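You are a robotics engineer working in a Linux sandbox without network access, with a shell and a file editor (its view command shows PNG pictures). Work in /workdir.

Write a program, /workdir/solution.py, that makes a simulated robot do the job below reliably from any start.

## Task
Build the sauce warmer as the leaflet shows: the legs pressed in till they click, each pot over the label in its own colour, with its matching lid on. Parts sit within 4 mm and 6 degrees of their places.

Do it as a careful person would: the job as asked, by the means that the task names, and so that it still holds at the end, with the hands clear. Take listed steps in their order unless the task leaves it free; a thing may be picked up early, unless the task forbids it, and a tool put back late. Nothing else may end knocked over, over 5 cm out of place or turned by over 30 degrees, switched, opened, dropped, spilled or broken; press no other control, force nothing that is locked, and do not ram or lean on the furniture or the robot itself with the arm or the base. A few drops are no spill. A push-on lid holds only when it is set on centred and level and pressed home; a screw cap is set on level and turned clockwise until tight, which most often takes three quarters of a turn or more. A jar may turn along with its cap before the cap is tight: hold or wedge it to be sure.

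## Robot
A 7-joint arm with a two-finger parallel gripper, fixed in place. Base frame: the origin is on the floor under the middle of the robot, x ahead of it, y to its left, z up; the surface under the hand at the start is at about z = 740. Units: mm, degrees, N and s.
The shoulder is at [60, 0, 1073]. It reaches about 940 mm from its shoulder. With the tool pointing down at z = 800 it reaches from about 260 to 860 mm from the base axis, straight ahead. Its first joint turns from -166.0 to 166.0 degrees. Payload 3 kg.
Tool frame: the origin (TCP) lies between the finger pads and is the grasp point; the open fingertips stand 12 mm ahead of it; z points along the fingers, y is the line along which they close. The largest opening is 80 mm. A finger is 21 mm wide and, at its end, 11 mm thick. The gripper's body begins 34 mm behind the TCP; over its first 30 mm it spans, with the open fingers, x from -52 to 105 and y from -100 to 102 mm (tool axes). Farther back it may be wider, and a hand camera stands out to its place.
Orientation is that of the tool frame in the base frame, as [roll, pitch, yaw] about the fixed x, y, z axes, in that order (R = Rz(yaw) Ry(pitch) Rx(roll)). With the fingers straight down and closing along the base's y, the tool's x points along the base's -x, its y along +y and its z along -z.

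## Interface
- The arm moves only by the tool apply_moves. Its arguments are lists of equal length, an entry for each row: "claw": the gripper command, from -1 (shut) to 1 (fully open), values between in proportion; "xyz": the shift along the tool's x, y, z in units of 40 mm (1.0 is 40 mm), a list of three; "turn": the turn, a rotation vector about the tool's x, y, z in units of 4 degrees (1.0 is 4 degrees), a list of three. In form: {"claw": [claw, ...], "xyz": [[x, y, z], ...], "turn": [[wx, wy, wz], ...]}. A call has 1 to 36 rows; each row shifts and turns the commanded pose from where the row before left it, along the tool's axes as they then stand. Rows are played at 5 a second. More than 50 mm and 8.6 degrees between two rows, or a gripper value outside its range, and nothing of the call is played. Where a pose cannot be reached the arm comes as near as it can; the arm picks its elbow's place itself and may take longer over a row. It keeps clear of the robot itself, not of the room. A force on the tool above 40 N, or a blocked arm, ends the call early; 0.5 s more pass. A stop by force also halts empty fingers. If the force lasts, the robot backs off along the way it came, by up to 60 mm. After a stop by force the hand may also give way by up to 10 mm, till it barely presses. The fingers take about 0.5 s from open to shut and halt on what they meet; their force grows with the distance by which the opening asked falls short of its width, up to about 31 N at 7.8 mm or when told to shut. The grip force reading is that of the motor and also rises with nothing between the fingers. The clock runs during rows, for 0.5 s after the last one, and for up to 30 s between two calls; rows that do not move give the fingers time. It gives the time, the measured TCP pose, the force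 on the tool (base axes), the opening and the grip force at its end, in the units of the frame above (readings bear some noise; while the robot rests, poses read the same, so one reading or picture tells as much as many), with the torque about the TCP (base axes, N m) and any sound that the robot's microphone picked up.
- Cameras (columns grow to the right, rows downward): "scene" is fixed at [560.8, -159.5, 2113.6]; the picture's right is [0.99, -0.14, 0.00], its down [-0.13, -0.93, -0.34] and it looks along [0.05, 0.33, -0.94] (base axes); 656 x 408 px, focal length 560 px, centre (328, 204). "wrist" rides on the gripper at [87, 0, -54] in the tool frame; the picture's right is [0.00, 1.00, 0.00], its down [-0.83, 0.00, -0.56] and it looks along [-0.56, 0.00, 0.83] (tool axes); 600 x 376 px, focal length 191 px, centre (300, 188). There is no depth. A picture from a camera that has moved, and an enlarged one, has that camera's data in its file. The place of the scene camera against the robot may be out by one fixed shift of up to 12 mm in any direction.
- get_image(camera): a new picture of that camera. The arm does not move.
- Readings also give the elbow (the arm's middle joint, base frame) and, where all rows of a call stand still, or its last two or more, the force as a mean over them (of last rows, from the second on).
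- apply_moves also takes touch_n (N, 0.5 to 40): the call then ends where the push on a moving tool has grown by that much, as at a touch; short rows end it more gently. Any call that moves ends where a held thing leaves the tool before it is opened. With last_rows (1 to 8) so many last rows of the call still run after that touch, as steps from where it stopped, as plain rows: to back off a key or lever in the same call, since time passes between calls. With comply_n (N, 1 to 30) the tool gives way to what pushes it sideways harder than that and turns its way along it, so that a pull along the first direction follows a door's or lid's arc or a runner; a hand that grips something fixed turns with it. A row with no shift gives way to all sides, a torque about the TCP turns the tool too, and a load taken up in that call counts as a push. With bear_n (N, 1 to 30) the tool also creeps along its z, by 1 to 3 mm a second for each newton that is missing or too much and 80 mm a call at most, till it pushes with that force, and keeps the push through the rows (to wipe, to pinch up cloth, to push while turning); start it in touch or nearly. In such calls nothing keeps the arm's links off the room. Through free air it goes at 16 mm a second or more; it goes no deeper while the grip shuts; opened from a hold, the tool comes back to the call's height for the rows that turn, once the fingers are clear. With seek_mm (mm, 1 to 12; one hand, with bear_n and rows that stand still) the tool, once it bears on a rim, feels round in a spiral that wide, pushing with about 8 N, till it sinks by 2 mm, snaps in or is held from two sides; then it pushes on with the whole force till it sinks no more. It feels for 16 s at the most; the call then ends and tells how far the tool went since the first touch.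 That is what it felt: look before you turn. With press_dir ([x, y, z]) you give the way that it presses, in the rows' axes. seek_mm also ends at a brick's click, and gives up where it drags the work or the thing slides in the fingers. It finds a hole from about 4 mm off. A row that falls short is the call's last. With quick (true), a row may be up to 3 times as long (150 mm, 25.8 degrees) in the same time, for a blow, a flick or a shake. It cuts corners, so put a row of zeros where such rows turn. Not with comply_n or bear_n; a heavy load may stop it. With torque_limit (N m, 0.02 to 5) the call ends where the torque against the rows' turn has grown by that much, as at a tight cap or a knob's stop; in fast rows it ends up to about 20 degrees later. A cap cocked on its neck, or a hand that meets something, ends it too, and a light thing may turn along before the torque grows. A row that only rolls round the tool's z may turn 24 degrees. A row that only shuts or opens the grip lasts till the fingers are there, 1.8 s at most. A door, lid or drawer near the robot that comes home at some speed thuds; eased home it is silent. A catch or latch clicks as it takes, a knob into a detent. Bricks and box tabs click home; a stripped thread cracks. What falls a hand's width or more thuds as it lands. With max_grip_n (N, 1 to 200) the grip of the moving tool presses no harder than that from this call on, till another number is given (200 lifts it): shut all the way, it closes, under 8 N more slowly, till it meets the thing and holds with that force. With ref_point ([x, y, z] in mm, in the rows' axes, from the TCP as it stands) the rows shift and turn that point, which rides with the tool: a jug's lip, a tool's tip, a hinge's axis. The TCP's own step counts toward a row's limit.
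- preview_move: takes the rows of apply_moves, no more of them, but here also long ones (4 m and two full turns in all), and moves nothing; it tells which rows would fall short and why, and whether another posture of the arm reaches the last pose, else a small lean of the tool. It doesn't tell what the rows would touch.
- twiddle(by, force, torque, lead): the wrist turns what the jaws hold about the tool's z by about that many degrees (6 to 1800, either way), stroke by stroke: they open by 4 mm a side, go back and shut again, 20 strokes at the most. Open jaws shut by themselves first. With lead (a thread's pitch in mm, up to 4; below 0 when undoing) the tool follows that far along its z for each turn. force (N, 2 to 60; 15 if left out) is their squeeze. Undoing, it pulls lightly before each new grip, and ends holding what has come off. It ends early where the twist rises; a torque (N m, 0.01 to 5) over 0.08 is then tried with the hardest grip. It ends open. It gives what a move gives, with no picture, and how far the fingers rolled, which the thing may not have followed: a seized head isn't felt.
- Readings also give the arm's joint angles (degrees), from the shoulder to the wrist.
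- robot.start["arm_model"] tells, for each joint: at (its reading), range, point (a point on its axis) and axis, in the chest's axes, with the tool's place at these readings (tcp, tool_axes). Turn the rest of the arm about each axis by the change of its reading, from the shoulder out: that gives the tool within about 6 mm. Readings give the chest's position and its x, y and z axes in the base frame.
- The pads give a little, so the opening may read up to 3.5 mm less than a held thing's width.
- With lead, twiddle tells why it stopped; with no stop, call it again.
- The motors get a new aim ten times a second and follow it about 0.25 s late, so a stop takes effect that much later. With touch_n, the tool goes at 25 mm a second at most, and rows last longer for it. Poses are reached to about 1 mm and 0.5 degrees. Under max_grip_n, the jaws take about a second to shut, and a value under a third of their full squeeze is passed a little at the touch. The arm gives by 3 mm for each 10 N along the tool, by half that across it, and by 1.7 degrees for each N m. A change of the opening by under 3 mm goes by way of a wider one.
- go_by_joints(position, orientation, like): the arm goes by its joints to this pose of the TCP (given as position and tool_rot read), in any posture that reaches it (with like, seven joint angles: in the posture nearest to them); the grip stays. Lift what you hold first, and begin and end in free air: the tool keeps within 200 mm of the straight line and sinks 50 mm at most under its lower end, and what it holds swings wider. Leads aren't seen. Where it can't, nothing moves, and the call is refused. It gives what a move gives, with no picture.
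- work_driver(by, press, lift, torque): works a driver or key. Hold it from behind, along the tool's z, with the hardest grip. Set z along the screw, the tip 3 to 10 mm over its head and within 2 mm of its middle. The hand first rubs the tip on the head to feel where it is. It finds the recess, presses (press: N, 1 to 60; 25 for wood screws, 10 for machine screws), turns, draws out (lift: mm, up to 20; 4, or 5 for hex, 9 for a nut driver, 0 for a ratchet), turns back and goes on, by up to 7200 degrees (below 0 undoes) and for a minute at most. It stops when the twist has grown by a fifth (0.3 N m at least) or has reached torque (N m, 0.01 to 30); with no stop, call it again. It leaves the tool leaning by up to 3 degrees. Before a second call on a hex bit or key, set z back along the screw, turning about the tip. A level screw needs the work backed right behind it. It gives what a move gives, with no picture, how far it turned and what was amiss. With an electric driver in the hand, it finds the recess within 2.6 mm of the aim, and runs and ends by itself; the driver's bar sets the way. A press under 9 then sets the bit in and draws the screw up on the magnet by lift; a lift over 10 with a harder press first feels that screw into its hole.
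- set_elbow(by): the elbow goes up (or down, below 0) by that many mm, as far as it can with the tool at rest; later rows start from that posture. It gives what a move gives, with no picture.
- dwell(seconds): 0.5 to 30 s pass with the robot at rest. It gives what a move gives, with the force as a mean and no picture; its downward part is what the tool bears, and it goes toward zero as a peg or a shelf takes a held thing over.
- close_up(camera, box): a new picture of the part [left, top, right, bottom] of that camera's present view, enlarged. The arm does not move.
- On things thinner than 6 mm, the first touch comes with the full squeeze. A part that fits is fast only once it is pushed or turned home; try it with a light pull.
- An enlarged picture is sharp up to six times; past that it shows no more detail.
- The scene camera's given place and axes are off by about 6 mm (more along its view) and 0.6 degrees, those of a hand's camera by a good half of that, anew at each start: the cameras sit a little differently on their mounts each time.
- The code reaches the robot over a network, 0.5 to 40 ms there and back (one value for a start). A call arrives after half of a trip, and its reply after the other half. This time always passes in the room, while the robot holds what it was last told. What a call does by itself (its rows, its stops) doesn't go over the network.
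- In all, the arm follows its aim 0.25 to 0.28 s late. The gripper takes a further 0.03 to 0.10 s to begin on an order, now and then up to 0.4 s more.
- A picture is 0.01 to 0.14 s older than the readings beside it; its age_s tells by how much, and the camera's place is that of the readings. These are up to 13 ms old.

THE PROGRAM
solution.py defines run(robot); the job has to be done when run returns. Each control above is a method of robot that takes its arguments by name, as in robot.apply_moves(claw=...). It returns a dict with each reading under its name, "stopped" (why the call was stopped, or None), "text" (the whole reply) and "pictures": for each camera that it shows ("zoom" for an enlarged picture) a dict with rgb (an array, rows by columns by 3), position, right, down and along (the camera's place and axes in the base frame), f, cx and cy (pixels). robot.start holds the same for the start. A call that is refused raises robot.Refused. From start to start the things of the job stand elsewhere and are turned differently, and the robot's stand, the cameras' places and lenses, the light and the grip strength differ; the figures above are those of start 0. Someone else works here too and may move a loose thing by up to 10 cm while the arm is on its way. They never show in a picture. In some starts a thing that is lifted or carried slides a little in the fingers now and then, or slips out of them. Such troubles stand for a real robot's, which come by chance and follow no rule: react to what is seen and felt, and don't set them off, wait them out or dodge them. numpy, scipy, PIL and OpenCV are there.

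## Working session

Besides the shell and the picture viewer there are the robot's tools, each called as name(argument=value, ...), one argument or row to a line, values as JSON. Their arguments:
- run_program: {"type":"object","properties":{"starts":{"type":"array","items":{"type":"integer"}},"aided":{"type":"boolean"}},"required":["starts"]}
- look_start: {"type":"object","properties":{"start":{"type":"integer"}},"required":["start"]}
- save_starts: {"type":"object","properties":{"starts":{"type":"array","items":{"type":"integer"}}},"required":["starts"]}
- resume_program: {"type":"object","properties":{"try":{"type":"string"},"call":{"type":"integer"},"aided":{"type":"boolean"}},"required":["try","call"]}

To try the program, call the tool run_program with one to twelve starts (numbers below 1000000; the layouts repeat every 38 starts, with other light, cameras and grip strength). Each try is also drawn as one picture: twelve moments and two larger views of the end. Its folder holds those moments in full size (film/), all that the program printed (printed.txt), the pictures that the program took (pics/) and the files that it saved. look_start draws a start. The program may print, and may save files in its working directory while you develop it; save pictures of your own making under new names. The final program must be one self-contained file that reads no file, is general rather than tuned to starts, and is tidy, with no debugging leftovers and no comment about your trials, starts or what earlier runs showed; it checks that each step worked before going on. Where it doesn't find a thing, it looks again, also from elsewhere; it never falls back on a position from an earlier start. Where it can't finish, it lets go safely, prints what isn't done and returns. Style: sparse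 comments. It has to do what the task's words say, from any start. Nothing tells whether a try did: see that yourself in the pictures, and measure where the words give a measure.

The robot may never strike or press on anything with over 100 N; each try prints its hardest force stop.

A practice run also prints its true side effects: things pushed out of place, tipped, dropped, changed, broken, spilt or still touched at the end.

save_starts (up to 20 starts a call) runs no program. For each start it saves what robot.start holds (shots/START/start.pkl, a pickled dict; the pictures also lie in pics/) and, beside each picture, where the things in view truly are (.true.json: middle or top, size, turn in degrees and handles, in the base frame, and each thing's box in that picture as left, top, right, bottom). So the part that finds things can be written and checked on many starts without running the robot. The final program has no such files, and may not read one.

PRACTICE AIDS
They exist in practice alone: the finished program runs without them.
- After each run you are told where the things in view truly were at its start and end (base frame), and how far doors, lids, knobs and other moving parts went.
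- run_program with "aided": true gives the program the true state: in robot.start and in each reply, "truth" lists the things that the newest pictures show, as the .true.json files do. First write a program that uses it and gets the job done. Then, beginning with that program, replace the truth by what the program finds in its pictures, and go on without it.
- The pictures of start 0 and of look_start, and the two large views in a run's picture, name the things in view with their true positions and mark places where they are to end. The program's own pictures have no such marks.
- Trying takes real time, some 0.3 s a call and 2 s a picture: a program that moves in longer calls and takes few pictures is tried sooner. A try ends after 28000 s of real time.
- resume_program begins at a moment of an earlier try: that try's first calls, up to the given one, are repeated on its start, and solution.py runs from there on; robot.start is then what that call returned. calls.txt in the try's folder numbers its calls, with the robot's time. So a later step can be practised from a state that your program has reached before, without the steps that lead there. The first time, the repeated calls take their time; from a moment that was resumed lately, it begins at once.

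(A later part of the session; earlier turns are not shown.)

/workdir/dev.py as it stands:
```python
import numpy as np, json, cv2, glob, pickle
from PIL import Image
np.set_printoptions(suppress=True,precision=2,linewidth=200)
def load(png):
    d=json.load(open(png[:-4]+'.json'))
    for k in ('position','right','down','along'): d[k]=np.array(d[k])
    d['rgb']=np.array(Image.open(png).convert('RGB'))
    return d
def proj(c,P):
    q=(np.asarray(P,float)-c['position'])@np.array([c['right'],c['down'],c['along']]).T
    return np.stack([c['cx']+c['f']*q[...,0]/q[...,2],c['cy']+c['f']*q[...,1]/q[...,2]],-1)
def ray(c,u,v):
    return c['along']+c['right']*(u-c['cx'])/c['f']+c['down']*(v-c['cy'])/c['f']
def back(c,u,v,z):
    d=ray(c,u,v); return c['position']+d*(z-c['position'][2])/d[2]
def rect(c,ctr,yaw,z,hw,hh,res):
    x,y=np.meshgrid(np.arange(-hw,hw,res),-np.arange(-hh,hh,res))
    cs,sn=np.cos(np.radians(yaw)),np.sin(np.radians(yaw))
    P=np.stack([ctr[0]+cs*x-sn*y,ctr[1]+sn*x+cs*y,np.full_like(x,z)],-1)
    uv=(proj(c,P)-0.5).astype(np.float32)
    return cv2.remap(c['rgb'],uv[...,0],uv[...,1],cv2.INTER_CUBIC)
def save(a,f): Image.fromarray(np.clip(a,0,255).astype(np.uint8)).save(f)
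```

```bash
cd /workdir && cat src/a_geometry.py src/b_views.py
```

```text
"""Builds the sauce warmer: tealights, legs, plate, pots, lids. Units: mm, degrees, N."""
from dataclasses import dataclass, field

import cv2
import numpy as np
from scipy.ndimage import gaussian_filter1d, map_coordinates
from scipy.optimize import least_squares, minimize
from scipy.spatial.transform import Rotation

TABLE = 740.0
TRAY_FLOOR, TRAY_RIM = TABLE + 4, TABLE + 14
BASE_TOP = TABLE + 22
SHOULDER = np.array([60.0, 0.0, 1073.0])
COLOURS = ("red", "black", "pink")

# Places on the base, from the middle of its top; the labels lie towards -y.
PITCH, ROW, LABEL_ROW = 82.2, 8.4, -49.8
CORNERS = [(x, y) for x in (-124.2, 124.2) for y in (-34.1, 34.1)]
LEG_SEAT, WELL_SEAT, PLATE_SEAT, POT_SEAT, LID_SEAT = -14.0, -6.0, 78.0, 45.0, 88.0


# ---------------------------------------------------------------- geometry

def pose(x=0.0, y=0.0, z=0.0, yaw=0.0):
    T = np.eye(4)
    c, s = np.cos(np.radians(yaw)), np.sin(np.radians(yaw))
    T[:2, :2] = [[c, -s], [s, c]]
    T[:3, 3] = x, y, z
    return T


def twist(v):
    """Pose from a shift and a rotation vector."""
    T = np.eye(4)
    T[:3, :3] = Rotation.from_rotvec(v[3:], degrees=True).as_matrix()
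    T[:3, 3] = v[:3]
    return T


def pitched(angle):
    return twist([0, 0, 0, 0, angle, 0])


def hand_pose(p, yaw, tilt=0.0):
    """Fingers down, leaning by tilt towards the camera's side, which faces yaw + 180."""
    return pose(*p, yaw) @ pitched(180.0 + tilt)


def inverse(T):
    return np.linalg.inv(T)


def apply(T, points):
    return np.asarray(points, float) @ T[:3, :3].T + T[:3, 3]


def shifted(T, x=0.0, y=0.0, z=0.0):
    return pose(x, y, z) @ T


def yaw_of(T):
    return np.degrees(np.arctan2(T[1, 0], T[0, 0]))


def lean_of(T):
    return np.degrees(np.arccos(np.clip(T[2, 2], -1, 1)))


def azimuth(p):
    return np.degrees(np.arctan2(p[1] - SHOULDER[1], p[0] - SHOULDER[0]))


def wrap(angle, low=-180.0):
    return (angle - low) % 360.0 + low


def apart(A, B):
    return np.hypot(*(A[:2, 3] - B[:2, 3]))


def unit(v):
    return v / np.maximum(np.linalg.norm(v, axis=-1, keepdims=True), 1e-9)


def grid(*axes):
    return np.stack(np.meshgrid(*axes, indexing="ij"), -1).reshape(-1, len(axes)).astype(float)


# ---------------------------------------------------------------- pictures

WOOD = np.array([170.0, 128.0, 90.0])


def ramp(x, low, high):
    return np.clip((x - low) / (high - low), 0, 1)


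def colour_classes(rgb):
    """Soft colour classes of white-balanced pixels."""
    r, g, b = np.moveaxis(np.log(rgb + 8.0), -1, 0)
    u, v, light = r - g, b - g, rgb.mean(-1)
    neutral = ramp(abs(u), 0.24, 0.15) * ramp(abs(v), 0.28, 0.18)
    green = ramp(u, -0.02, -0.09) * ramp(u, -0.6, -0.45) * ramp(v, 0.03, -0.05) * ramp(v, -0.5, -0.38)
    warm = ramp(u, 0.38, 0.55)
    return {
        "wood": ramp(abs(u - 0.29), 0.2, 0.12) * ramp(v, -0.14, -0.22) * ramp(light, 35, 60),
        "green": green,
        "red": ramp(u, 0.55, 0.8) * ramp(v, 0.08, -0.02),
        "pink": warm * ramp(v, 0.02, 0.12),
        "black": ramp(light, 85, 45) * ramp(abs(u - 0.05), 0.3, 0.2) * ramp(v, -0.16, -0.06) * (1 - green),
        "slate": ramp(light, 140, 100) * ramp(abs(u), 0.2, 0.1) * ramp(v, -0.1, -0.02),
        "pale": ramp(light, 90, 140) * neutral * (1 - green),
    }


class Eye:
    """What is learnt about the wrist camera: its true seat on the hand and its colour gains."""

    def __init__(self):
        self.mount = np.zeros(6)
        self.gain = np.ones(3)

    def balance(self, views):
        rgb = np.concatenate([v.raw[v.free][::7] for v in views]) + 1.0
        u, v = np.log(rgb[:, 0] / rgb[:, 1]), np.log(rgb[:, 2] / rgb[:, 1])
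        wood = (u > 0.08) & (u < 0.6) & (v < -0.12) & (v > -0.75) & (u - v > 0.4) & (rgb.mean(1) > 45)
        if wood.sum() > 200:
            self.gain = WOOD / np.median(rgb[wood], 0)


class View:
    def __init__(self, picture, eye, tool, gap):
        self.eye, self.tool = eye, tool
        self.raw = np.asarray(picture["rgb"], np.float32)[..., :3]
        self.f, self.centre = picture["f"], np.array([picture["cx"], picture["cy"]])
        self.given = np.eye(4)
        self.given[:3] = np.column_stack([picture[k] for k in ("right", "down", "along", "position")])
        self.free = self.hand_mask(gap)
        self.known = None

    def camera(self, mount=None):
        return self.given @ twist(self.eye.mount if mount is None else mount)

    def project(self, points, mount=None):
        q = apply(inverse(self.camera(mount)), points)
        return self.centre + self.f * q[..., :2] / np.maximum(q[..., 2:], 1.0)

    def hand_mask(self, gap):
        m = 1.5 if self.eye.mount.any() else 4.0
        blocks = [grid((-32, 32 + m), (-104, 104), (-60, -34 + m))]
        for side in (-1, 1):
            ys = lambda a, b: (side * (gap / 2 + a - m), side * (gap / 2 + b + m))
            tip = grid((-10.5 - m, 10.5 + m), ys(0, 11), (12 + m, -8))
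            blocks += [tip, np.vstack([tip[1::2], grid((-10.5 - m, 10.5 + m), ys(8, 27), (-34,))])]
        mask = np.ones(self.raw.shape[:2], np.uint8)
        for block in blocks:
            uv = np.clip(self.project(apply(self.tool, block)), -2e4, 2e4).astype(np.int32)
            cv2.fillConvexPoly(mask, cv2.convexHull(uv), 0)
        return mask > 0

    def sample(self, image, uv):
        uv = (uv - 0.5).astype(np.float32)
        return cv2.remap(image, uv[..., 0], uv[..., 1], cv2.INTER_LINEAR)

    def sees(self, uv):
        return self.sample(self.free.astype(np.float32), uv) > 0.99

    def classes(self):
        if self.known is None:
            self.known = colour_classes(cv2.GaussianBlur(self.raw, (0, 0), 0.7) * self.eye.gain.astype(np.float32))
        return self.known

    def share(self, colour, points):
        """How much of these points has that colour; None if they aren't in view."""
        uv = self.project(points)[None]
        seen = self.sees(uv)
        return float(self.sample(self.classes()[colour], uv)[seen].mean()) if seen.mean() > 0.4 else None


def patch(half_x, half_y, x=0.0, y=0.0):
    return grid(np.linspace(-half_x, half_x, int(half_x) + 1) + x, np.linspace(-half_y, half_y, int(half_y) + 1) + y)


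def frame(half_x, half_y, width):
    p = patch(half_x + width, half_y + width)
    return p[(abs(p[:, 0]) >= half_x) | (abs(p[:, 1]) >= half_y)]


def annulus(inner, outer, x=0.0):
    p = patch(outer, outer)
    r = np.hypot(*p.T)
    return p[(r >= inner) & (r <= outer)] + (x, 0)


class Chart:
    """The views' colour classes, merged on level planes."""

    def __init__(self, views, centre, radius, cell):
        self.views, self.cell = views, cell
        self.origin = np.asarray(centre[:2], float) - radius
        steps = np.arange(0, 2 * radius + 1, cell)
        self.xy = np.stack(np.meshgrid(steps, steps), -1) + self.origin
        self.warps, self.layers = {}, {}

    def layer(self, colour, z):
        if z not in self.warps:
            points = np.dstack([self.xy, np.full(self.xy.shape[:2], z)])
            self.warps[z] = []
            for view in self.views:
                uv, ray = view.project(points), points - view.camera()[:3, 3]
                weight = view.sees(uv) * ray[..., 2] ** 2 / (ray ** 2).sum(-1)
                self.warps[z].append((uv, (weight ** 1.5).astype(np.float32)))
        if (colour, z) not in self.layers:
            total = sum(w * v.sample(sum(v.classes()[c] for c in colour.split("+")), uv)
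                        for v, (uv, w) in zip(self.views, self.warps[z]))
            self.layers[colour, z] = total / (sum(w for _, w in self.warps[z]) + 0.01)
        return self.layers[colour, z]

    def response(self, template, yaw):
        total = 0
        for colour, z, points, weight in template:
            cells = np.rint(points @ pose(yaw=yaw)[:2, :2].T / self.cell).astype(int)
            n = abs(cells).max()
            kernel = np.zeros((2 * n + 1, 2 * n + 1), np.float32)
            np.add.at(kernel, (cells[:, 1] + n, cells[:, 0] + n), weight / len(cells))
            total = total + cv2.filter2D(self.layer(colour, z), -1, kernel, borderType=cv2.BORDER_CONSTANT)
        return total

    def score(self, template, x, y, yaw):
        total = 0.0
        for colour, z, points, weight in template:
            cells = (points @ pose(yaw=yaw)[:2, :2].T + (x, y) - self.origin) / self.cell
            total += weight * map_coordinates(self.layer(colour, z), cells.T[::-1], order=1).mean()
        return total

    def find(self, template, yaws=(0.0,), allowed=True):
        """Best place of a template, a list of (colour, height, points, weight), and its score."""
        best = (-np.inf,)
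        for yaw in yaws:
            response = np.where(allowed, self.response(template, yaw), -9.0)
            at = np.unravel_index(response.argmax(), response.shape)
            best = max(best, (response[at], *self.xy[at], yaw))
        if best[0] < 0:
            return pose(*best[1:3], 0, best[3]), 0.0
        start = np.array(best[1:])
        result = minimize(lambda v: -self.score(template, *v), start, method="Nelder-Mead", options={
            "initial_simplex": np.vstack([start, start + np.diag([self.cell, self.cell, 2.0])]),
            "xatol": 0.2, "fatol": 1e-3, "maxfev": 120})
        return pose(*result.x[:2], 0, result.x[2] if len(yaws) > 1 else yaws[0]), -result.fun

    def beyond(self, poses, distance):
        mask = np.ones(self.xy.shape[:2], bool)
        for T in poses:
            mask &= np.hypot(*np.moveaxis(self.xy - T[:2, 3], -1, 0)) > distance
        return mask


def plate_template(z):
    holes = np.vstack([annulus(0, 20, k * PITCH) for k in (-1, 0, 1)])
    sheet = patch(132, 42)
    sheet = sheet[np.hypot((sheet[:, 0] + PITCH / 2) % PITCH - PITCH / 2, sheet[:, 1]) > 29]
    return [("pale", z, sheet, 0.5), ("green+wood", z, sheet, -0.5),
            ("green+wood", z, holes, 0.25), ("green+wood", z, frame(139, 49, 8), 0.25)]


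BASE_TEMPLATE = [("slate", BASE_TOP, patch(140, 46, y=13), 0.6), ("slate", BASE_TOP, frame(156, 75, 10), -0.5),
                 ("red+pink", BASE_TOP, patch(118, 7, y=LABEL_ROW), 1.0)]
TRAY_TEMPLATE = [("green", TRAY_RIM - 2, frame(106, 146, 12), 1.0), ("green", TRAY_RIM - 2, frame(122, 162, 12), -1.0)]
RACK_TEMPLATE = [("wood", TABLE + 26, patch(104, 10), 0.6), ("green", TABLE + 26, patch(104, 10), -0.4),
                 ("green", TABLE + 26, frame(112, 16, 8), 0.4)]
LEAFLET_TEMPLATE = [("pale", TABLE, patch(204, 7, y=10), 1.0), ("pale", TABLE, patch(230, 7, y=-10), -0.6),
                    ("pale", TABLE, np.vstack([patch(9, 6, x, 6) for x in (-226, 226)]), -0.6)]


def part_template(kind, colour, floor):
    if kind == "plate":
        return plate_template(floor + 5)
    if kind == "tealight":
        return [("pale", floor + 16, annulus(0, 16), 1.0), ("pale", floor + 16, annulus(22, 28), -1.0)]
    if kind == "lid":
        z = floor + 10
        own = [(colour, z, annulus(0, 24), 0.7), (colour, z, annulus(32, 38), -0.7)]
    else:
        z = floor + 48
        own = [(colour, z, annulus(23, 28), 1.0), (colour, z, annulus(33, 39), -0.7), (colour, z, annulus(0, 18), -0.3)]
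    return own + [("green+wood", z, annulus(0, 25), -0.3), ("green+wood", z, annulus(33, 39), 0.3)]
```

```bash
cd /workdir && cat src/c_edges.py src/e_arm.py
```

```text
# ---------------------------------------------------------------- edge fitting
# An outline has a row for each edge point: place, tangent, outward direction, the sign of the step in
# brightness going outward (0: any), the side it shows on (1: near, -1: far, 0: all), and its rounding.

def rows(places, tangents, normals, step, side, rounding=0.0):
    n = len(places)
    columns = [np.broadcast_to(c, (n, 3)) for c in (places, tangents, normals)]
    return np.hstack(columns + [np.tile((step, side, rounding), (n, 1))])


def circle(r, z, x=0.0, y=0.0, step=0, side=0, rounding=0.0, n=40):
    a = np.linspace(0, 2 * np.pi, n, endpoint=False)
    out = np.column_stack([np.cos(a), np.sin(a), 0 * a])
    return rows((x, y, z) + r * out, np.cross((0, 0, 1), out), out, step, side, rounding)


def rectangle(half_x, half_y, z, x=0.0, y=0.0, step=0, side=0, spacing=5.0):
    parts = []
    for out, depth, half in (((1, 0, 0), half_x, half_y), ((0, 1, 0), half_y, half_x)):
        along = np.linspace(-0.85, 0.85, max(5, int(2 * half / spacing)))[:, None] * half
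        for normal in (np.array(out), -np.array(out)):
            tangent = np.cross((0, 0, 1), normal)
            parts.append(rows((x, y, z) + normal * depth + along * tangent, tangent, normal, step, side))
    return np.vstack(parts)


def base_outline(holes=range(4), wells=range(3)):
    parts = [rectangle(145, 63.5, 0, step=1, side=-1, spacing=9)]
    parts += [rectangle(39.5, 10.25, 0, k * PITCH, LABEL_ROW, step=-1) for k in (-1, 0, 1)]
    parts += [circle(6.25, 0, CORNERS[k][0], CORNERS[k][1] + ROW, step=1, n=32) for k in holes]
    parts += [circle(20, 0, (k - 1) * PITCH, ROW, step=1) for k in wells]
    return np.vstack(parts)


def plate_outline(holes=range(3), pins=True):
    parts = [rectangle(135, 45, 5, spacing=6)] + [circle(26, 5, (k - 1) * PITCH, n=48) for k in holes]
    return np.vstack(parts + [circle(4.25, 5, x, y, n=12) for x, y in CORNERS if pins])


RACK_PLACES = (-90.0, -30.0, 30.0, 90.0)
RACK_OUTLINE = np.vstack([rectangle(110, 13, 0, side=-1)] + [circle(7, 0, x, step=1, n=24) for x in RACK_PLACES])
OUTLINES = {
    "tealight": circle(18.55, 16, n=60),
    "pot": np.vstack([circle(22, 50, n=60), circle(28.4, 48.9, side=-1, rounding=0.5), circle(29, 39, side=1),
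                      circle(24.9, 4.6, side=1)]),
    "lid": np.vstack([circle(26.9, 10.2, n=60), circle(8, 28.4, n=24)]),
    "leg": circle(5.8, 91.6, side=1),
    "plate": plate_outline(),
}


class Scan:
    """Edge strength across each visible point of an outline in one view, over +-width mm."""

    def __init__(self, view, outline, T, width, mount=None):
        self.view = view
        camera = view.camera(mount)
        eye = apply(inverse(T), camera[:3, 3])
        facing = (unit(eye - outline[:, :3]) * outline[:, 6:9]).sum(1)
        at = lambda d: view.project(apply(T, outline[:, :3] + d), mount)
        uv = at(0)
        normal = unit(at(0.1 * outline[:, 3:6]) - uv) @ [[0, 1], [-1, 0]]
        normal *= np.sign(((at(0.1 * outline[:, 6:9]) - uv) * normal).sum(1))[:, None]
        mm = np.maximum(apply(inverse(camera) @ T, outline[:, :3])[:, 2], 1.0) / view.f
        typical = np.median(mm)
        self.step = max(typical / 2, width / 40)
        blur = max(0.9 * typical, 0.25, width / 12)
        reach, margin = int(max(width, 1.5 * typical) / self.step) + 1, int(2 * blur / self.step) + 1
        offsets = np.arange(-reach - margin, reach + margin + 1) * self.step
        path = uv[:, None] + normal[:, None] * ((offsets + outline[:, 11:]) / mm[:, None])[..., None]
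        seen = view.sees(path)
        keep = seen[:, reach + margin] & (facing * outline[:, 10] >= 0)
        colour = view.sample(view.raw, path) * view.eye.gain
        slope = gaussian_filter1d(colour, blur / self.step, axis=1, order=1) * (2.5 * blur / self.step)
        strength = np.where(outline[:, 9:10] == 0, np.sqrt((slope ** 2).mean(-1)), slope.mean(-1) * outline[:, 9:10])
        strength /= np.sqrt(colour.mean((1, 2)) + 20)[:, None]
        clear = cv2.erode(seen.astype(np.uint8), np.ones((1, 2 * margin + 1), np.uint8))
        self.strength = np.maximum(strength * clear, 0)[keep, margin:-margin]
        self.offsets = offsets[margin:-margin]
        self.points, self.uv, self.across = outline[keep, :3], uv[keep], (normal * mm[:, None])[keep]
        self.pixel = typical

    def moved(self, T, mount):
        return ((self.view.project(apply(T, self.points), mount) - self.uv) * self.across).sum(1)

    def edges(self):
        """Offset and weight of the likeliest edge at each point."""
        s = self.strength
        peaks = (s[:, 1:-1] >= s[:, :-2]) & (s[:, 1:-1] > s[:, 2:])
        nearness = 1 - 0.6 * (self.offsets[1:-1] / self.offsets[-1]) ** 2
        k = (s[:, 1:-1] * peaks * nearness).argmax(1)
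        i = np.arange(len(s))
        a, b, c = s[i, k], s[i, k + 1], s[i, k + 2]
        offset = self.offsets[k + 1] + self.step * np.clip(0.5 * (a - c) / (a - 2 * b + c - 1e-9), -1, 1)
        return offset, peaks[i, k] * ramp(b, 0.25, 1.2)

    def votes(self, shifts):
        k = np.clip(np.rint((shifts - self.offsets[0]) / self.step).astype(int), 0, len(self.offsets) - 1)
        return np.tanh(self.strength / 1.5)[np.arange(len(self.strength))[:, None], k].sum(0)


def fit(views, outline, start, spread, search=0.0, widths=(3.0, 2.0, 1.2, 1.0), calibrate=False):
    """Moves an outline onto the views' edges; returns its pose and the share of it that was found.

    spread is the doubt in each of the six freedoms of start (0: fixed). With search, all shifts
    that large are tried first. With calibrate, the camera's seat on the hand is fitted as well.
    """
    eye = views[0].eye
    spread = np.r_[spread, (3, 3, 3, 0.5, 0.5, 0.5) if calibrate else np.zeros(6)]
    free = np.flatnonzero(spread)
    x = np.r_[np.zeros(6), eye.mount]

    def linearise(width):
        scans = [Scan(v, outline, start @ twist(x[:6]), width, x[6:]) for v in views]
        scans = [s for s in scans if len(s.points) > 3]
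        if not scans:
            return scans, None
        nudged = [x + 0.02 * np.eye(12)[k] for k in free]
        return scans, [np.column_stack([s.moved(start @ twist(n[:6]), n[6:]) / 0.02 for n in nudged]) for s in scans]

    if search:
        scans, slopes = linearise(search * 1.2)
        axes = [np.linspace(-search, search, 25) if k < 3 and spread[k] >= spread[:3].max() else (0,) for k in free]
        trials = grid(*axes)
        if scans:
            x[free] += trials[sum(s.votes(J @ trials.T) for s, J in zip(scans, slopes)).argmax()]
    found = 0.0
    for width in widths:
        scans, slopes = linearise(width)
        if not scans:
            return start, 0.0
        offset, weight = (np.concatenate(c) for c in zip(*(s.edges() for s in scans)))
        pixel = np.concatenate([np.full(len(s.points), s.pixel) for s in scans])
        J, change, prior = np.vstack(slopes), np.zeros(len(free)), 1 / spread[free] ** 2
        noise = np.hypot(0.15, 0.3 * pixel)
        for _ in range(6):
            w = 0.3 * weight / noise ** 2 / (1 + ((offset - J @ change) / np.maximum(noise, width / 4)) ** 2)
            change = np.linalg.solve(J.T * w @ J + np.diag(prior), J.T @ (w * offset) - prior * x[free])
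        x[free] += change
        found = float(np.mean(weight * (abs(offset - J @ change) < 2.5 * noise)))
    if calibrate:
        eye.mount = x[6:]
    return start @ twist(x[:6]), found


LEVEL = np.array([5, 5, 0, 0, 0, 3.0])
STANDING = np.array([5, 5, 0, 0, 0, 0.0])


# ---------------------------------------------------------------- the arm

class Setback(Exception):
    """A step that didn't work and may be tried again after a new look."""


class Arm:
    def __init__(self, robot):
        self.robot, self.eye = robot, Eye()
        self.read(robot.start)
        self.aim, self.claw = self.tool.copy(), 1.0
        picture = robot.start["pictures"]["wrist"]
        self.size = np.array(np.shape(picture["rgb"])[1::-1])
        self.lens = View(picture, self.eye, self.tool, self.gap)

    def read(self, reply):
        self.tool = pose(*reply["position"])
        self.tool[:3, :3] = Rotation.from_euler("xyz", reply["tool_rot"], degrees=True).as_matrix()
        self.gap, self.heard = reply["finger_gap"], str(reply.get("heard", ""))

    def play(self, poses, **options):
        """Runs through the poses; returns why it ended early, or None."""
        for first in range(0, len(poses), 36):
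            chunk = poses[first:first + 36]
            steps = [inverse(A) @ B for A, B in zip([self.aim] + chunk, chunk)]
            try:
                reply = self.robot.apply_moves(
                    claw=[self.claw] * len(steps), xyz=[(s[:3, 3] / 40).tolist() for s in steps],
                    turn=[(Rotation.from_matrix(s[:3, :3]).as_rotvec(degrees=True) / 4).tolist() for s in steps], **options)
            except self.robot.Refused as refusal:
                return f"refused: {refusal}"
            self.read(reply)
            self.aim = chunk[-1]
            missed = np.linalg.norm(self.aim[:3, 3] - self.tool[:3, 3]) > 15 or turn_between(self.aim, self.tool) > 5
            if reply["stopped"] or missed:
                self.aim = self.tool.copy()
                return reply["stopped"] or "the pose wasn't reached"
        return None

    def move(self, corners, step=40.0, rest=0, **options):
        poses = [T for A, B in zip([self.aim] + corners, corners) if not np.allclose(A, B) for T in path(A, B, step)]
        stop = self.play(poses + [corners[-1]] * rest, **options)
        if stop:
            raise Setback(f"a move ended early ({stop})")

    def rise(self, height, step=20.0, rest=0):
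        self.move([shifted(self.aim, z=height)], step, rest)

    def open_to(self, gap):
        self.claw = float(np.clip(gap / 40 - 1, -1, 1))
        self.play([self.aim] * 3)

    def settle(self, goal, within=0.35, tries=4):
        """Corrects what the arm misses its aim by."""
        for _ in range(tries):
            if apart(goal, self.tool) < within and abs(goal[2, 3] - self.tool[2, 3]) < 1.2 and turn_between(goal, self.tool) < 0.6:
                break
            self.move([self.aim @ inverse(self.tool) @ between(self.tool, goal, 0.85)], 10)
        self.aim = self.tool.copy()

    def lower(self, depth, touch, step):
        """Goes straight down; returns whether it touched something on the way."""
        stop = self.play(path(self.aim, shifted(self.aim, z=-depth), step), touch_n=touch)
        return stop is not None

    def look(self, points=None, margin=0.0):
        """A wrist picture, enlarged on these points if there are any."""
        if points is None:
            picture = self.robot.get_image(camera="wrist")["pictures"]["wrist"]
        else:
            corners = (np.reshape(points, (-1, 1, 3)) + grid(*[(-margin, margin)] * 3)).reshape(-1, 3)
            uv = np.clip(self.lens.project(apply(self.lens.tool @ inverse(self.tool), corners)), 0, self.size)
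            half = np.clip((np.ptp(uv, axis=0) / self.size).max(), 1 / 6, 0.98) * self.size / 2
            middle = np.clip((uv.min(0) + uv.max(0)) / 2, half, self.size - half)
            box = [int(v) for v in np.r_[middle - half, middle + half]]
            picture = self.robot.close_up(camera="wrist", box=box)["pictures"]["zoom"]
        return View(picture, self.eye, self.tool, self.gap)
```

```bash
cd /workdir && cat src/d_planner.py
```

```text
# ---------------------------------------------------------------- clearance and reach
# A solid is a row: x, y, yaw, half length, half width, rounding, height of its top.

def solid(T, half_x, half_y, top, x=0.0, y=0.0, rounding=0.0):
    return (*apply(T, (x, y, 0))[:2], yaw_of(T), half_x, half_y, rounding, top)


def post(T, radius, top, x=0.0, y=0.0):
    return solid(T, 0, 0, top, x, y, radius)


def beads(points, radius):
    return np.column_stack([points, np.full(len(points), radius)])


def shell(xs, ys, zs, radius):
    """Beads lining a box from the inside."""
    p = grid(*(np.linspace(a + radius, b - radius, int(np.ceil((b - a - 2 * radius) / (1.5 * radius))) + 1)
               for a, b in (xs, ys, zs)))
    return beads(p[((p == p.min(0)) | (p == p.max(0))).any(1)], radius)


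HAND = np.vstack([
    shell((-32, 32), (-100, 102), (-64, -34), 7), shell((-32, 32), (-100, 102), (-130, -60), 20),
    shell((-52, -29), (-17, 17), (-84, -46), 7), shell((78, 114), (-14, 14), (-85, -49), 7),
    beads(np.linspace((30, 0, -97), (90, 0, -72), 5), 15), beads([(0, 0, -150), (0, 0, -175)], 46),
    beads([(0, 0, -220)], 54)])
FINGER = np.vstack([shell((-10.5, 10.5), (0, 11), (-8, 12), 2), shell((-10.5, 10.5), (2, 19), (-21, -8), 4),
                    shell((-10.5, 10.5), (6, 27), (-34, -21), 4)])


def wrist_of(T):
    """For one pose or many: the wrist's centre, its distance from the shoulder, the last joint's angle."""
    x, y, z, p = np.moveaxis(T[..., :3, :], -1, 0)
    out = p - 207 * z - SHOULDER
    out = unit(out - (out * z).sum(-1, keepdims=True) * z)
    centre = p - 207 * z - 88 * out
    roll = np.degrees(np.arctan2((out * y).sum(-1), -(out * x).sum(-1)))
    return centre, np.linalg.norm(centre - SHOULDER, axis=-1), wrap(roll, -225.0)


def strain(T):
    """0 for an easy pose, growing towards the arm's limits, infinite beyond them."""
    _, stretch, roll = wrist_of(T)
    radius = np.linalg.norm(T[..., :2, 3] - SHOULDER[:2], axis=-1)
    reached = (stretch > 230) & (stretch < 714) & (abs(roll + 45) < 151) & (radius > 235)
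    return np.where(reached, 2.5 * ramp(stretch, 690, 714) + ramp(abs(roll + 45), 120, 150), np.inf)


def clearance(poses, gap, solids, load=None):
    """Room between the solids and the hand with its load at each pose. Heights, being surer, count threefold."""
    finger = FINGER + (0, gap / 2, 0, 0)
    body = np.vstack([HAND, finger, finger * (1, -1, 1, 1)] + ([] if load is None else [load]))
    wrist = wrist_of(poses)[0][:, None]
    points = np.hstack([body[:, :3] @ poses[:, :3, :3].transpose(0, 2, 1) + poses[:, None, :3, 3],
                        wrist, wrist + unit(SHOULDER + (0, 0, 200) - wrist) * 90])
    radii = np.r_[body[:, 3], 60, 58]
    low = points[..., 2] - radii
    room, lowest = np.minimum(low[:, :len(HAND)].min(1) - TRAY_FLOOR - 3, 30.0), low.min(0)
    for x, y, yaw, half_x, half_y, rounding, top in solids:
        near = np.hypot(poses[:, 0, 3] - x, poses[:, 1, 3] - y) < np.hypot(half_x, half_y) + 330
        near = np.flatnonzero(near), np.flatnonzero(lowest < top + 10)
        if len(near[0]) and len(near[1]):
            q = abs((points[np.ix_(*near)][..., :2] - (x, y)) @ pose(yaw=yaw)[:2, :2]) - (half_x, half_y)
            level = np.hypot(*np.maximum(q, 0).T).T + np.minimum(q.max(-1), 0) - rounding - radii[near[1]]
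            room[near[0]] = np.minimum(room[near[0]], np.maximum(level, 3 * (low[np.ix_(*near)] - top)).min(1))
    return room


def crowding(room):
    return np.where(room < -1.0, np.inf, 12 * np.exp(-np.maximum(room, -1) / 3.0))


def between(A, B, share):
    """A pose on the way from A to B that turns the hand the way its last joint allows."""
    def split(T):
        yaw = np.degrees(np.arctan2(-T[0, 1], T[1, 1]))
        rest = Rotation.from_matrix((inverse(hand_pose((0, 0, 0), yaw)) @ T)[:3, :3]).as_rotvec(degrees=True)
        roll = wrist_of(T)[2]
        near = azimuth(A[:3, 3]) + wrap(azimuth(T[:3, 3]) - azimuth(A[:3, 3])) - roll
        return np.r_[T[:3, 3], near + wrap(yaw - near), rest]

    v = split(A) * (1 - share) + split(B) * share
    return hand_pose(v[:3], v[3]) @ twist(np.r_[0, 0, 0, v[4:]])


def path(A, B, step):
    turn = sum(turn_between(between(A, B, k / 4), between(A, B, (k + 1) / 4)) for k in range(4))
    n = int(max(np.linalg.norm(A[:3, 3] - B[:3, 3]) / step, turn / 8)) + 1
    return [between(A, B, (k + 1) / n) for k in range(n)]


def turn_between(A, B):
    return np.degrees(np.arccos(np.clip((np.trace(A[:3, :3].T @ B[:3, :3]) - 1) / 2, -1, 1)))


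def route(A, B, gap, solids, load=None):
    """Corner poses of a low, clear way from A to B: up, across (round the leaflet if need be), down."""
    def clear(P, Q):
        poses = np.array([P] + path(P, Q, 20))
        return wrist_of(poses)[1].max() < 715 and clearance(poses, gap, solids, load).min() > 15

    options = [(rise + 0.6 * pull, rise, pull) for rise in (0, 20, 40, 60, 85, 110, 140, 180, 230, 290) for pull in (0, 70, 150)]
    for _, rise, pull in sorted(options):
        z = max(min(A[2, 3], B[2, 3]) + rise, A[2, 3] * (rise > 0), B[2, 3] * (rise > 0))
        corners = [shifted(T, z=max(z - T[2, 3], 0)) for T in (A, B)]
        if pull:
            middle = between(*corners, 0.5)
            corners.insert(1, shifted(middle, *(unit(SHOULDER[:2] - middle[:2, 3]) * pull)))
        if all(clear(P, Q) for P, Q in zip(corners, corners[1:])):
            return corners + [B]
    return [shifted(T, z=max(1060 - T[2, 3], 0)) for T in (A, B)] + [B]


# ---------------------------------------------------------------- parts and grips

@dataclass(frozen=True)
class Kind:
    tiers: tuple        # radius and top of each section
    tips: tuple         # heights on the part at which the fingertips may stand, best first
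    width: float
    openings: tuple


KINDS = {
    "tealight": Kind(((18.5, 16),), (8.5, 10.6), 36.4, (52, 45)),
    "leg": Kind(((6, 104),), (66,), 11.3, (28,)),
    "plate": Kind((), (-8,), 29.8, (44,)),
    "pot": Kind(((29, 50),), (39.5,), 56.0, (76, 68)),
    "lid": Kind(((27, 12), (8, 30)), (14.5,), 14.7, (34,)),
}


@dataclass(eq=False)
class Part:
    kind: str
    colour: str
    T: np.ndarray = None
    seat: int = None

    @property
    def name(self):
        return f"{self.colour} {self.kind}".strip()

    def solids(self):
        z = self.T[2, 3]
        if self.kind == "plate":
            return [solid(self.T, 135, 45, z + 5)]
        return [post(self.T, r, z + top) for r, top in KINDS[self.kind].tiers]

    def beads(self, held):
        if self.kind == "plate":
            body = shell((-138, 138), (-48, 48), (0, 20), 10)
        else:
            r = KINDS[self.kind].tiers[0][0]
            body = shell((-r, r), (-r, r), (0, 12), 6) * (0.85, 0.85, 1, 1)
        return np.column_stack([apply(held, body[:, :3]), body[:, 3]])


@dataclass(eq=False)
class Grip:
    local: np.ndarray   # the tool in the part's frame
    width: float
    opening: float
    cost: float
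    tool: np.ndarray = field(default=None)


def grips_for(kind):
    spec = KINDS[kind]
    for tilt in (0, 8, 15, 22, 30, 37, 44, -8, -15, -22, -30):
        drop = 12 * np.cos(np.radians(tilt)) + 10.5 * abs(np.sin(np.radians(tilt)))
        cost = abs(tilt) / (12 if tilt > 0 else 6) * (2 if kind in ("leg", "plate") else 1)
        if kind == "plate":
            for side, yaw in grid((-1, 1), (0, 180)):
                yield Grip(hand_pose((side * PITCH / 2, 0, 4), yaw + 90, tilt), 29.8, 44, cost)
                yield Grip(hand_pose((0, side * 35.5, 4), yaw, tilt), 18.7, 34, cost + 3)
            continue
        for i, tip in enumerate(spec.tips):
            for j, opening in enumerate(spec.openings):
                yield Grip(hand_pose((0, 0, tip + drop), 0, tilt), spec.width, opening, cost + 2 * i + j)


def turns_of(kind, turning=True):
    if kind == "plate":
        return (0, 180) if turning else (0,)
    return np.arange(0, 360, 5.0)


def best_pose(place, local, turns, gap, solids, roll=0.0):
    """Cheapest tool pose that has local at place, of these turns about the vertical, and its cost."""
    poses = np.array([place @ pose(yaw=turn) @ local for turn in turns])
    cost = strain(poses) + abs(wrist_of(poses)[2] - roll) / 150
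    reached = np.isfinite(cost)
    if reached.any():
        cost[reached] += crowding(clearance(poses[reached], gap, solids))
    return cost.min(), poses[cost.argmin()]


def plan_grip(part, seat, solids):
    """Best grip that can both take the part where it lies and, if seat is given, put it there."""
    best = (np.inf, None)
    for grip in sorted(grips_for(part.kind), key=lambda g: g.cost):
        if grip.cost >= best[0]:
            break
        cost, grip.tool = best_pose(part.T, grip.local, turns_of(part.kind, False), grip.opening, solids)
        if seat is not None and cost + grip.cost < best[0]:
            cost += best_pose(seat, grip.local, turns_of(part.kind), grip.width + 10, solids, wrist_of(grip.tool)[2])[0]
        best = min(best, (cost + grip.cost, grip), key=lambda o: o[0])
    return best


class World:
    def __init__(self):
        self.base = self.rack = self.leaflet = None
        self.trays, self.parts, self.labels = [], [], list(COLOURS)

    def every(self, kind, colour=None):
        return [p for p in self.parts if p.kind == kind and colour in (None, p.colour)]

    def seated(self, kind):
        return {p.seat: p for p in self.every(kind) if p.seat is not None}

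    def floor(self, T):
        inside = any((abs((inverse(tray) @ T)[:2, 3]) < (116, 156)).all() for tray in self.trays)
        return TRAY_FLOOR if inside else TABLE

    def seat(self, kind, k, measured=True):
        x = (k - 1) * PITCH
        if kind == "leg":
            return self.base @ pose(CORNERS[k][0], CORNERS[k][1] + ROW, LEG_SEAT)
        if kind == "plate":
            return self.base @ pose(0, ROW, PLATE_SEAT)
        place = self.base @ pose(x, ROW, {"tealight": WELL_SEAT, "pot": POT_SEAT, "lid": LID_SEAT}[kind])
        if measured and kind == "pot" and self.seated("plate"):
            plate = self.seated("plate")[0].T
            place[:2, 3] = min((apply(plate, (s * x, 0, 0)) for s in (-1, 1)), key=lambda p: np.linalg.norm(p - place[:3, 3]))[:2]
        if measured and kind == "lid" and k in self.seated("pot"):
            place[:2, 3] = self.seated("pot")[k].T[:2, 3]
        return place

    def solids(self, without=None, finished=False):
        found = []
        if self.base is not None:
            found.append(solid(self.base, 145, 63.5, BASE_TOP))
        if self.rack is not None:
            found.append(solid(self.rack, 110, 13, self.rack[2, 3]))
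        if self.leaflet is not None:
            found += [solid(self.leaflet, 212, 60, TABLE + h, y=58 + 0.5 * (h - 12)) for h in range(12, 277, 12)]
            found.append(solid(self.leaflet, 1500, 50, 2000, y=245))
        for tray in self.trays:
            found += [solid(tray, 3, 160, TRAY_RIM, x=s * 117.5) for s in (-1, 1)]
            found += [solid(tray, 120, 3, TRAY_RIM, y=s * 157.5) for s in (-1, 1)]
        for part in self.parts:
            if part is not without and part.T is not None:
                found += part.solids()
        if finished:
            found.append(solid(self.base, 135, 45, BASE_TOP + 90, y=ROW))
            found += [s for k in range(3) for kind in ("pot", "lid") for s in Part(kind, "", self.seat(kind, k, False)).solids()]
        return np.array(found).reshape(-1, 7)
```

```bash
cd /workdir && cat src/f_job.py; cat devv.py
```

```text
# ---------------------------------------------------------------- the job

HELD_OUTLINES = {
    "tealight": np.vstack([OUTLINES["tealight"], circle(18.5, 0, side=1)]),
    "pot": OUTLINES["pot"],
    "lid": np.vstack([OUTLINES["lid"], circle(8, 28, n=24)]),
    "leg": np.vstack([OUTLINES["leg"], circle(6, 0, side=1)]),
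    "plate": OUTLINES["plate"],
}
ENTRY = {"tealight": 6, "leg": 14, "plate": 12, "pot": 38, "lid": 7}
STEPS = [("tealight", k) for k in range(3)] + [("leg", k) for k in range(4)] + [("plate", 0)]
STEPS += [(kind, k) for kind in ("pot", "lid") for k in range(3)]


def log(*a):
    pass


class Job:
    def __init__(self, robot):
        self.arm, self.world = Arm(robot), World()
        scene = robot.start["pictures"]["scene"]
        position, along = np.array(scene["position"]), np.array(scene["along"])
        self.middle = position + along * (TABLE - position[2]) / along[2]
        self.load = self.held = self.grip = None

    def travel(self, goal, rest=2):
        load = None if self.load is None else self.load.beads(self.held)
        solids = self.world.solids(self.load)
        self.arm.move(route(self.arm.aim, goal, self.arm.gap, solids, load), 35, rest)

    # ------------------------------------------------------------ finding things

    def sweep(self, stations):
        views = []
        for offset, radius in stations:
            yaw = azimuth(self.middle) + offset
            self.travel(hand_pose(apply(pose(*SHOULDER[:2], 1090, yaw), (radius, 0, 0)), yaw))
            views.append(self.arm.look())
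        return views

    def survey(self):
        world = self.world
        self.arm.rise(1090 - self.arm.aim[2, 3], 40)
        views = self.sweep([(35, 440), (0, 440), (-35, 440), (-25, 650), (0, 650), (25, 650)])
        self.arm.eye.balance(views)
        chart = Chart(views, self.middle, 640, 5)
        base, score = chart.find(BASE_TEMPLATE, np.arange(0, 360, 8))
        world.base = shifted(base, z=BASE_TOP)
        world.leaflet, s2 = chart.find(LEAFLET_TEMPLATE, np.arange(0, 360, 4))
        log('base', score, 'leaflet', s2)
        self.calibrate()
        chart = Chart(views, world.base[:2, 3], 660, 4)
        world.leaflet = chart.find(LEAFLET_TEMPLATE, yaw_of(world.leaflet) + np.arange(-2, 3))[0]
        for _ in range(2):
            tray, score = chart.find(TRAY_TEMPLATE, np.arange(0, 180, 6), chart.beyond(world.trays, 230))
            world.trays.append(tray)
        plate, score = chart.find(plate_template(TABLE + 21), np.arange(0, 180, 6))
        world.parts.append(Part("plate", "", shifted(plate, z=TABLE + 16)))
        rack, s2 = Chart(views, plate[:2, 3], 260, 2).find(RACK_TEMPLATE, yaw_of(plate) + np.arange(-6, 7, 3))
        world.rack = shifted(rack, z=TABLE + 26)
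        log('plate', score, 'rack', s2, (inverse(plate) @ rack)[:2, 3])
        world.parts += [Part("leg", "", world.rack @ pose(x, 0, -18)) for x in RACK_PLACES]
        chart = Chart(views, world.base[:2, 3], 660, 3)
        wanted = [("tealight", "")] * 3 + [(kind, c) for kind in ("lid", "pot") for c in COLOURS]
        for part in (Part(*w) for w in wanted):
            part.T = self.seek(part, chart)
            world.parts.append(part)

    def seek(self, part, chart):
        taken = [p.T for p in self.world.parts if p is not part and p.T is not None]
        best = (0.28, None)
        for _ in range(3):
            T, score = chart.find(part_template(part.kind, part.colour, TABLE + 2), allowed=chart.beyond(taken, 35))
            taken.append(T)
            T = shifted(T, z=self.world.floor(T))
            views = [v for v in chart.views if v.sees(v.project(T[None, None, :3, 3])).all()]
            if views and score > 0.35:
                T, found = fit(sorted(views, key=lambda v: apart(v.camera(), T))[:2], OUTLINES[part.kind], T, STANDING, 4)
                best = max(best, (score * found * (found > 0.5), T), key=lambda b: b[0])
        log('seek', part.name, best[0], None if best[1] is None else best[1][:3, 3])
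        return best[1]

    def calibrate(self):
        world, views = self.world, []
        centre, facing, solids = world.base[:3, 3], azimuth(world.base[:3, 3]), world.solids()
        for turn, height, tilt in ((0, 1020, 0), (-85, 930, 0), (0, 890, 0), (90, 930, 0), (175, 940, 0), (175, 900, 20)):
            for lift, pull in sorted(grid((0, 30, 60, 100, 150), (0, 30, 60, 100)), key=sum):
                T = hand_pose(apply(pose(*centre[:2], height + lift, facing), (-pull, 0, 0)), facing + turn, tilt)
                if strain(T) < 3 and clearance(T[None], 80, solids)[0] > 25:
                    self.travel(T)
                    views.append(self.arm.look(apply(world.base, grid((-145, 145), (-64, 64), (0,))), 8))
                    break
        world.base, found = fit(views, base_outline(), world.base, LEVEL, widths=(8, 7, 6, 5, 4, 3, 2, 1.5, 1, 1), calibrate=True)
        log('calibrated', found, self.arm.eye.mount, world.base[:3, 3], yaw_of(world.base))
        shares = np.zeros((3, 3))
        for k, c in np.ndindex(3, 3):
            points = apply(world.base, np.pad(patch(34, 6, (k - 1) * PITCH, LABEL_ROW), ((0, 0), (0, 1))))
            shares[k, c] = sum(v.share(COLOURS[c], points) or 0 for v in views)
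        red, pink = shares[:, 0].argmax(), shares[:, 2].argmax()
        world.labels = ["red" if k == red else "pink" if k == pink else "black" for k in range(3)]
        log(world.labels)

    def pin_down(self, part):
        """Measures a part from just above it."""
        outline = OUTLINES[part.kind]
        view = self.arm.look(apply(part.T, outline[:, :3]), 14)
        T, found = fit([view], outline, part.T, LEVEL if part.kind == "plate" else STANDING, 4 if part.kind == "leg" else 7)
        log('pin', part.name, found, T[:3, 3], (T - part.T)[:2, 3], yaw_of(T))
        if found < 0.1:
            raise Setback(f"the {part.name} isn't where it was")
        part.T = T

    def check_warmer(self, views):
        """Measures the warmer anew by its uppermost flat part and moves all that sits on it along."""
        world = self.world
        plate = world.seated("plate").get(0)
        if plate:
            before, outline = plate.T, plate_outline([k for k in range(3) if k not in world.seated("pot")], pins=False)
        else:
            before = world.base
            outline = base_outline([k for k in range(4) if k not in world.seated("leg")],
                                   [k for k in range(3) if k not in world.seated("tealight")])
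        T, found = fit(views, outline, before, LEVEL * (1, 1, 1, 1, 1, 0.3), 4)
        log('warmer', found, (T - before)[:2, 3], wrap(yaw_of(T) - yaw_of(before)))
        if found < 0.2:
            raise Setback("the warmer isn't where it was")
        change = T @ inverse(before)
        world.base = change @ world.base
        for part in world.parts:
            if part.seat is not None:
                part.T = change @ part.T

    def check_hold(self):
        """Measures how the load sits between the fingers."""
        arm, part = self.arm, self.load
        if abs(arm.gap - self.grip.width) > 3.5:
            raise Setback(f"the {part.name} isn't held")
        outline, expected = HELD_OUTLINES[part.kind], arm.tool @ self.held
        view = arm.look(apply(expected, outline[:, :3]), 6)
        spread = (2, 2, 1, 2, 2, 2) if part.kind == "plate" else (2, 0.5, 2, 0, 1.5, 0)
        T, found = fit([view], outline, expected, spread, 3)
        change = inverse(expected) @ T
        log('hold', part.name, found, change[:3, 3], Rotation.from_matrix(change[:3, :3]).as_rotvec(degrees=True))
        return view, inverse(arm.tool) @ T

    # ------------------------------------------------------------ handling

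    def pick(self, part, seat):
        arm, world = self.arm, self.world
        height = 130 if part.kind == "plate" else 70
        cost, grip = plan_grip(part, seat, world.solids(part))
        if grip is None:
            raise Setback(f"there is no room to grip the {part.name}")
        log('grip', part.name, cost, 'tilt', np.degrees(np.arcsin(grip.tool[2, 0])), wrist_of(grip.tool)[1:], grip.opening, grip.local[:3, 3])
        arm.claw = grip.opening / 40 - 1
        self.travel(shifted(grip.tool, z=height))
        before = part.T
        self.pin_down(part)
        goal = part.T @ inverse(before) @ grip.tool
        arm.move([shifted(goal, z=height), shifted(goal, z=height - 25)], 25)
        arm.settle(shifted(goal, z=height - 25), 0.7, 2)
        if arm.lower(arm.tool[2, 3] - goal[2, 3], 5, 5) and arm.tool[2, 3] > goal[2, 3] + 1.5:
            raise Setback(f"the fingers met something above the {part.name}")
        log('at grip', (inverse(goal) @ arm.tool)[:3, 3])
        arm.open_to(0)
        log('gap', arm.gap)
        if abs(arm.gap - grip.width) > 3.5:
            raise Setback(f"the {part.name} wasn't gripped")
        held = inverse(arm.tool) @ part.T
        if part.kind != "plate":
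            held[:3, :3] = inverse(grip.local)[:3, :3]
        held[1, 3] = inverse(grip.local)[1, 3]
        self.load, self.held, self.grip = part, held, grip
        arm.rise(35, 12, 1)
        self.check_hold()

    def place(self, k):
        arm, world, part = self.arm, self.world, self.load
        kind, entry = part.kind, ENTRY[part.kind]
        solids = world.solids(part)
        seat = world.seat(kind, k)
        cost, tool = best_pose(seat, inverse(self.held), turns_of(kind), self.grip.width + 10, solids, wrist_of(arm.tool)[2])
        if not np.isfinite(cost):
            raise Setback(f"there is no room to set the {part.name} in")
        turn = inverse(seat) @ tool @ self.held
        self.travel(shifted(tool, z=entry + 22))
        view, held = self.check_hold()
        self.check_warmer([arm.look()])
        seat = world.seat(kind, k) @ turn
        goal = seat @ inverse(self.held)
        arm.move([shifted(goal, z=entry + 4)], 8)
        arm.settle(shifted(goal, z=entry + 4))
        log('above', (arm.tool - goal)[:3, 3])
        touched = arm.lower(entry + 4 + 12, 12 if kind == "leg" else 6, 2.5)
        high = arm.tool[2, 3] - goal[2, 3]
        log('set', part.name, touched, (arm.tool - goal)[:3, 3], arm.heard)
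        if high > 2.5:
            raise Setback(f"the {part.name} didn't go in")
        arm.open_to(self.grip.width + 14)
        part.T, part.seat, self.load = seat, k, None
        arm.rise(130 if kind == "plate" else 70, 15, 2)
        self.pin_down(part)

    def build(self):
        self.survey()
        for kind, k in STEPS:
            colour = self.world.labels[k] if kind in ("pot", "lid") else None
            part = [p for p in self.world.every(kind, colour) if p.seat is None][0]
            self.pick(part, self.world.seat(kind, k))
            self.place(k)


def run(robot):
    try:
        Job(robot).build()
    except Setback as setback:
        print("Not done:", setback)
from dev import load,save,np,glob,json
import core
from core import *
CAM=np.eye(4); CAM[:3]=np.column_stack([[0,1,0],[-.8290,0,-.5592],[-.5592,0,.8290],[87,0,-54]])
def view(f,eye,gap=80):
    d=load(f); G=np.eye(4); G[:3]=np.column_stack([d[k] for k in ("right","down","along","position")])
    return View(d,eye,G@inverse(CAM),gap)
def draw(v,outline,T,w=1.0):
    im=np.clip(v.raw,0,255).astype(np.uint8).copy(); S=2
    im=cv2.resize(im,None,fx=S,fy=S,interpolation=cv2.INTER_CUBIC)
    s=Scan(v,outline,T,w)
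    if len(s.points):
        o,wt=s.edges()
        rd=np.array([outline[np.flatnonzero((outline[:,:3]==p).all(1))][:,11].max() for p in s.points])
        for uv,oo,ww in zip(s.uv+s.across*(rd/(s.across**2).sum(1))[:,None],o,wt):
            cv2.circle(im,tuple(((uv*S-.5)*8).astype(int)),10,(0,255,0) if ww>.5 and abs(oo)<.5 else (255,255,0) if ww>0.05 and abs(oo)<.5 else (255,0,0),-1,cv2.LINE_AA,3)
    return im
def tile(ims,f,cols=3,scale=.5):
    ims=[cv2.resize(i,None,fx=scale,fy=scale,interpolation=cv2.INTER_AREA) for i in ims]
    ims+=[ims[0]*0]*(-len(ims)%cols)
    save(np.vstack([np.hstack(ims[i:i+cols]) for i in range(0,len(ims),cols)]),f)
import pickle
def fits(pattern,who=None,kind=None):
    for d in sorted(glob.glob(pattern)):
        try: F=pickle.load(open(d+'/fits.pkl','rb'))
        except FileNotFoundError: continue
        files=[f for f in sorted(glob.glob(d+'/pics/*.png'),key=lambda f:int(f.split('/')[-1].split('_')[0])) if not f.split('/')[-1].startswith('000_') and 'scene' not in f]
        for f in F:
            if who and f['who']!=who or kind and f['kind']!=kind: continue
            eye=Eye(); eye.mount,eye.gain=f['mount'],f['gain']
            f['V']=[View(load(files[i]),eye,t,g) for i,t,g in f['views']]; f['run']=d; f['files']=[files[i] for i,t,g in f['views']]
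            yield f
```

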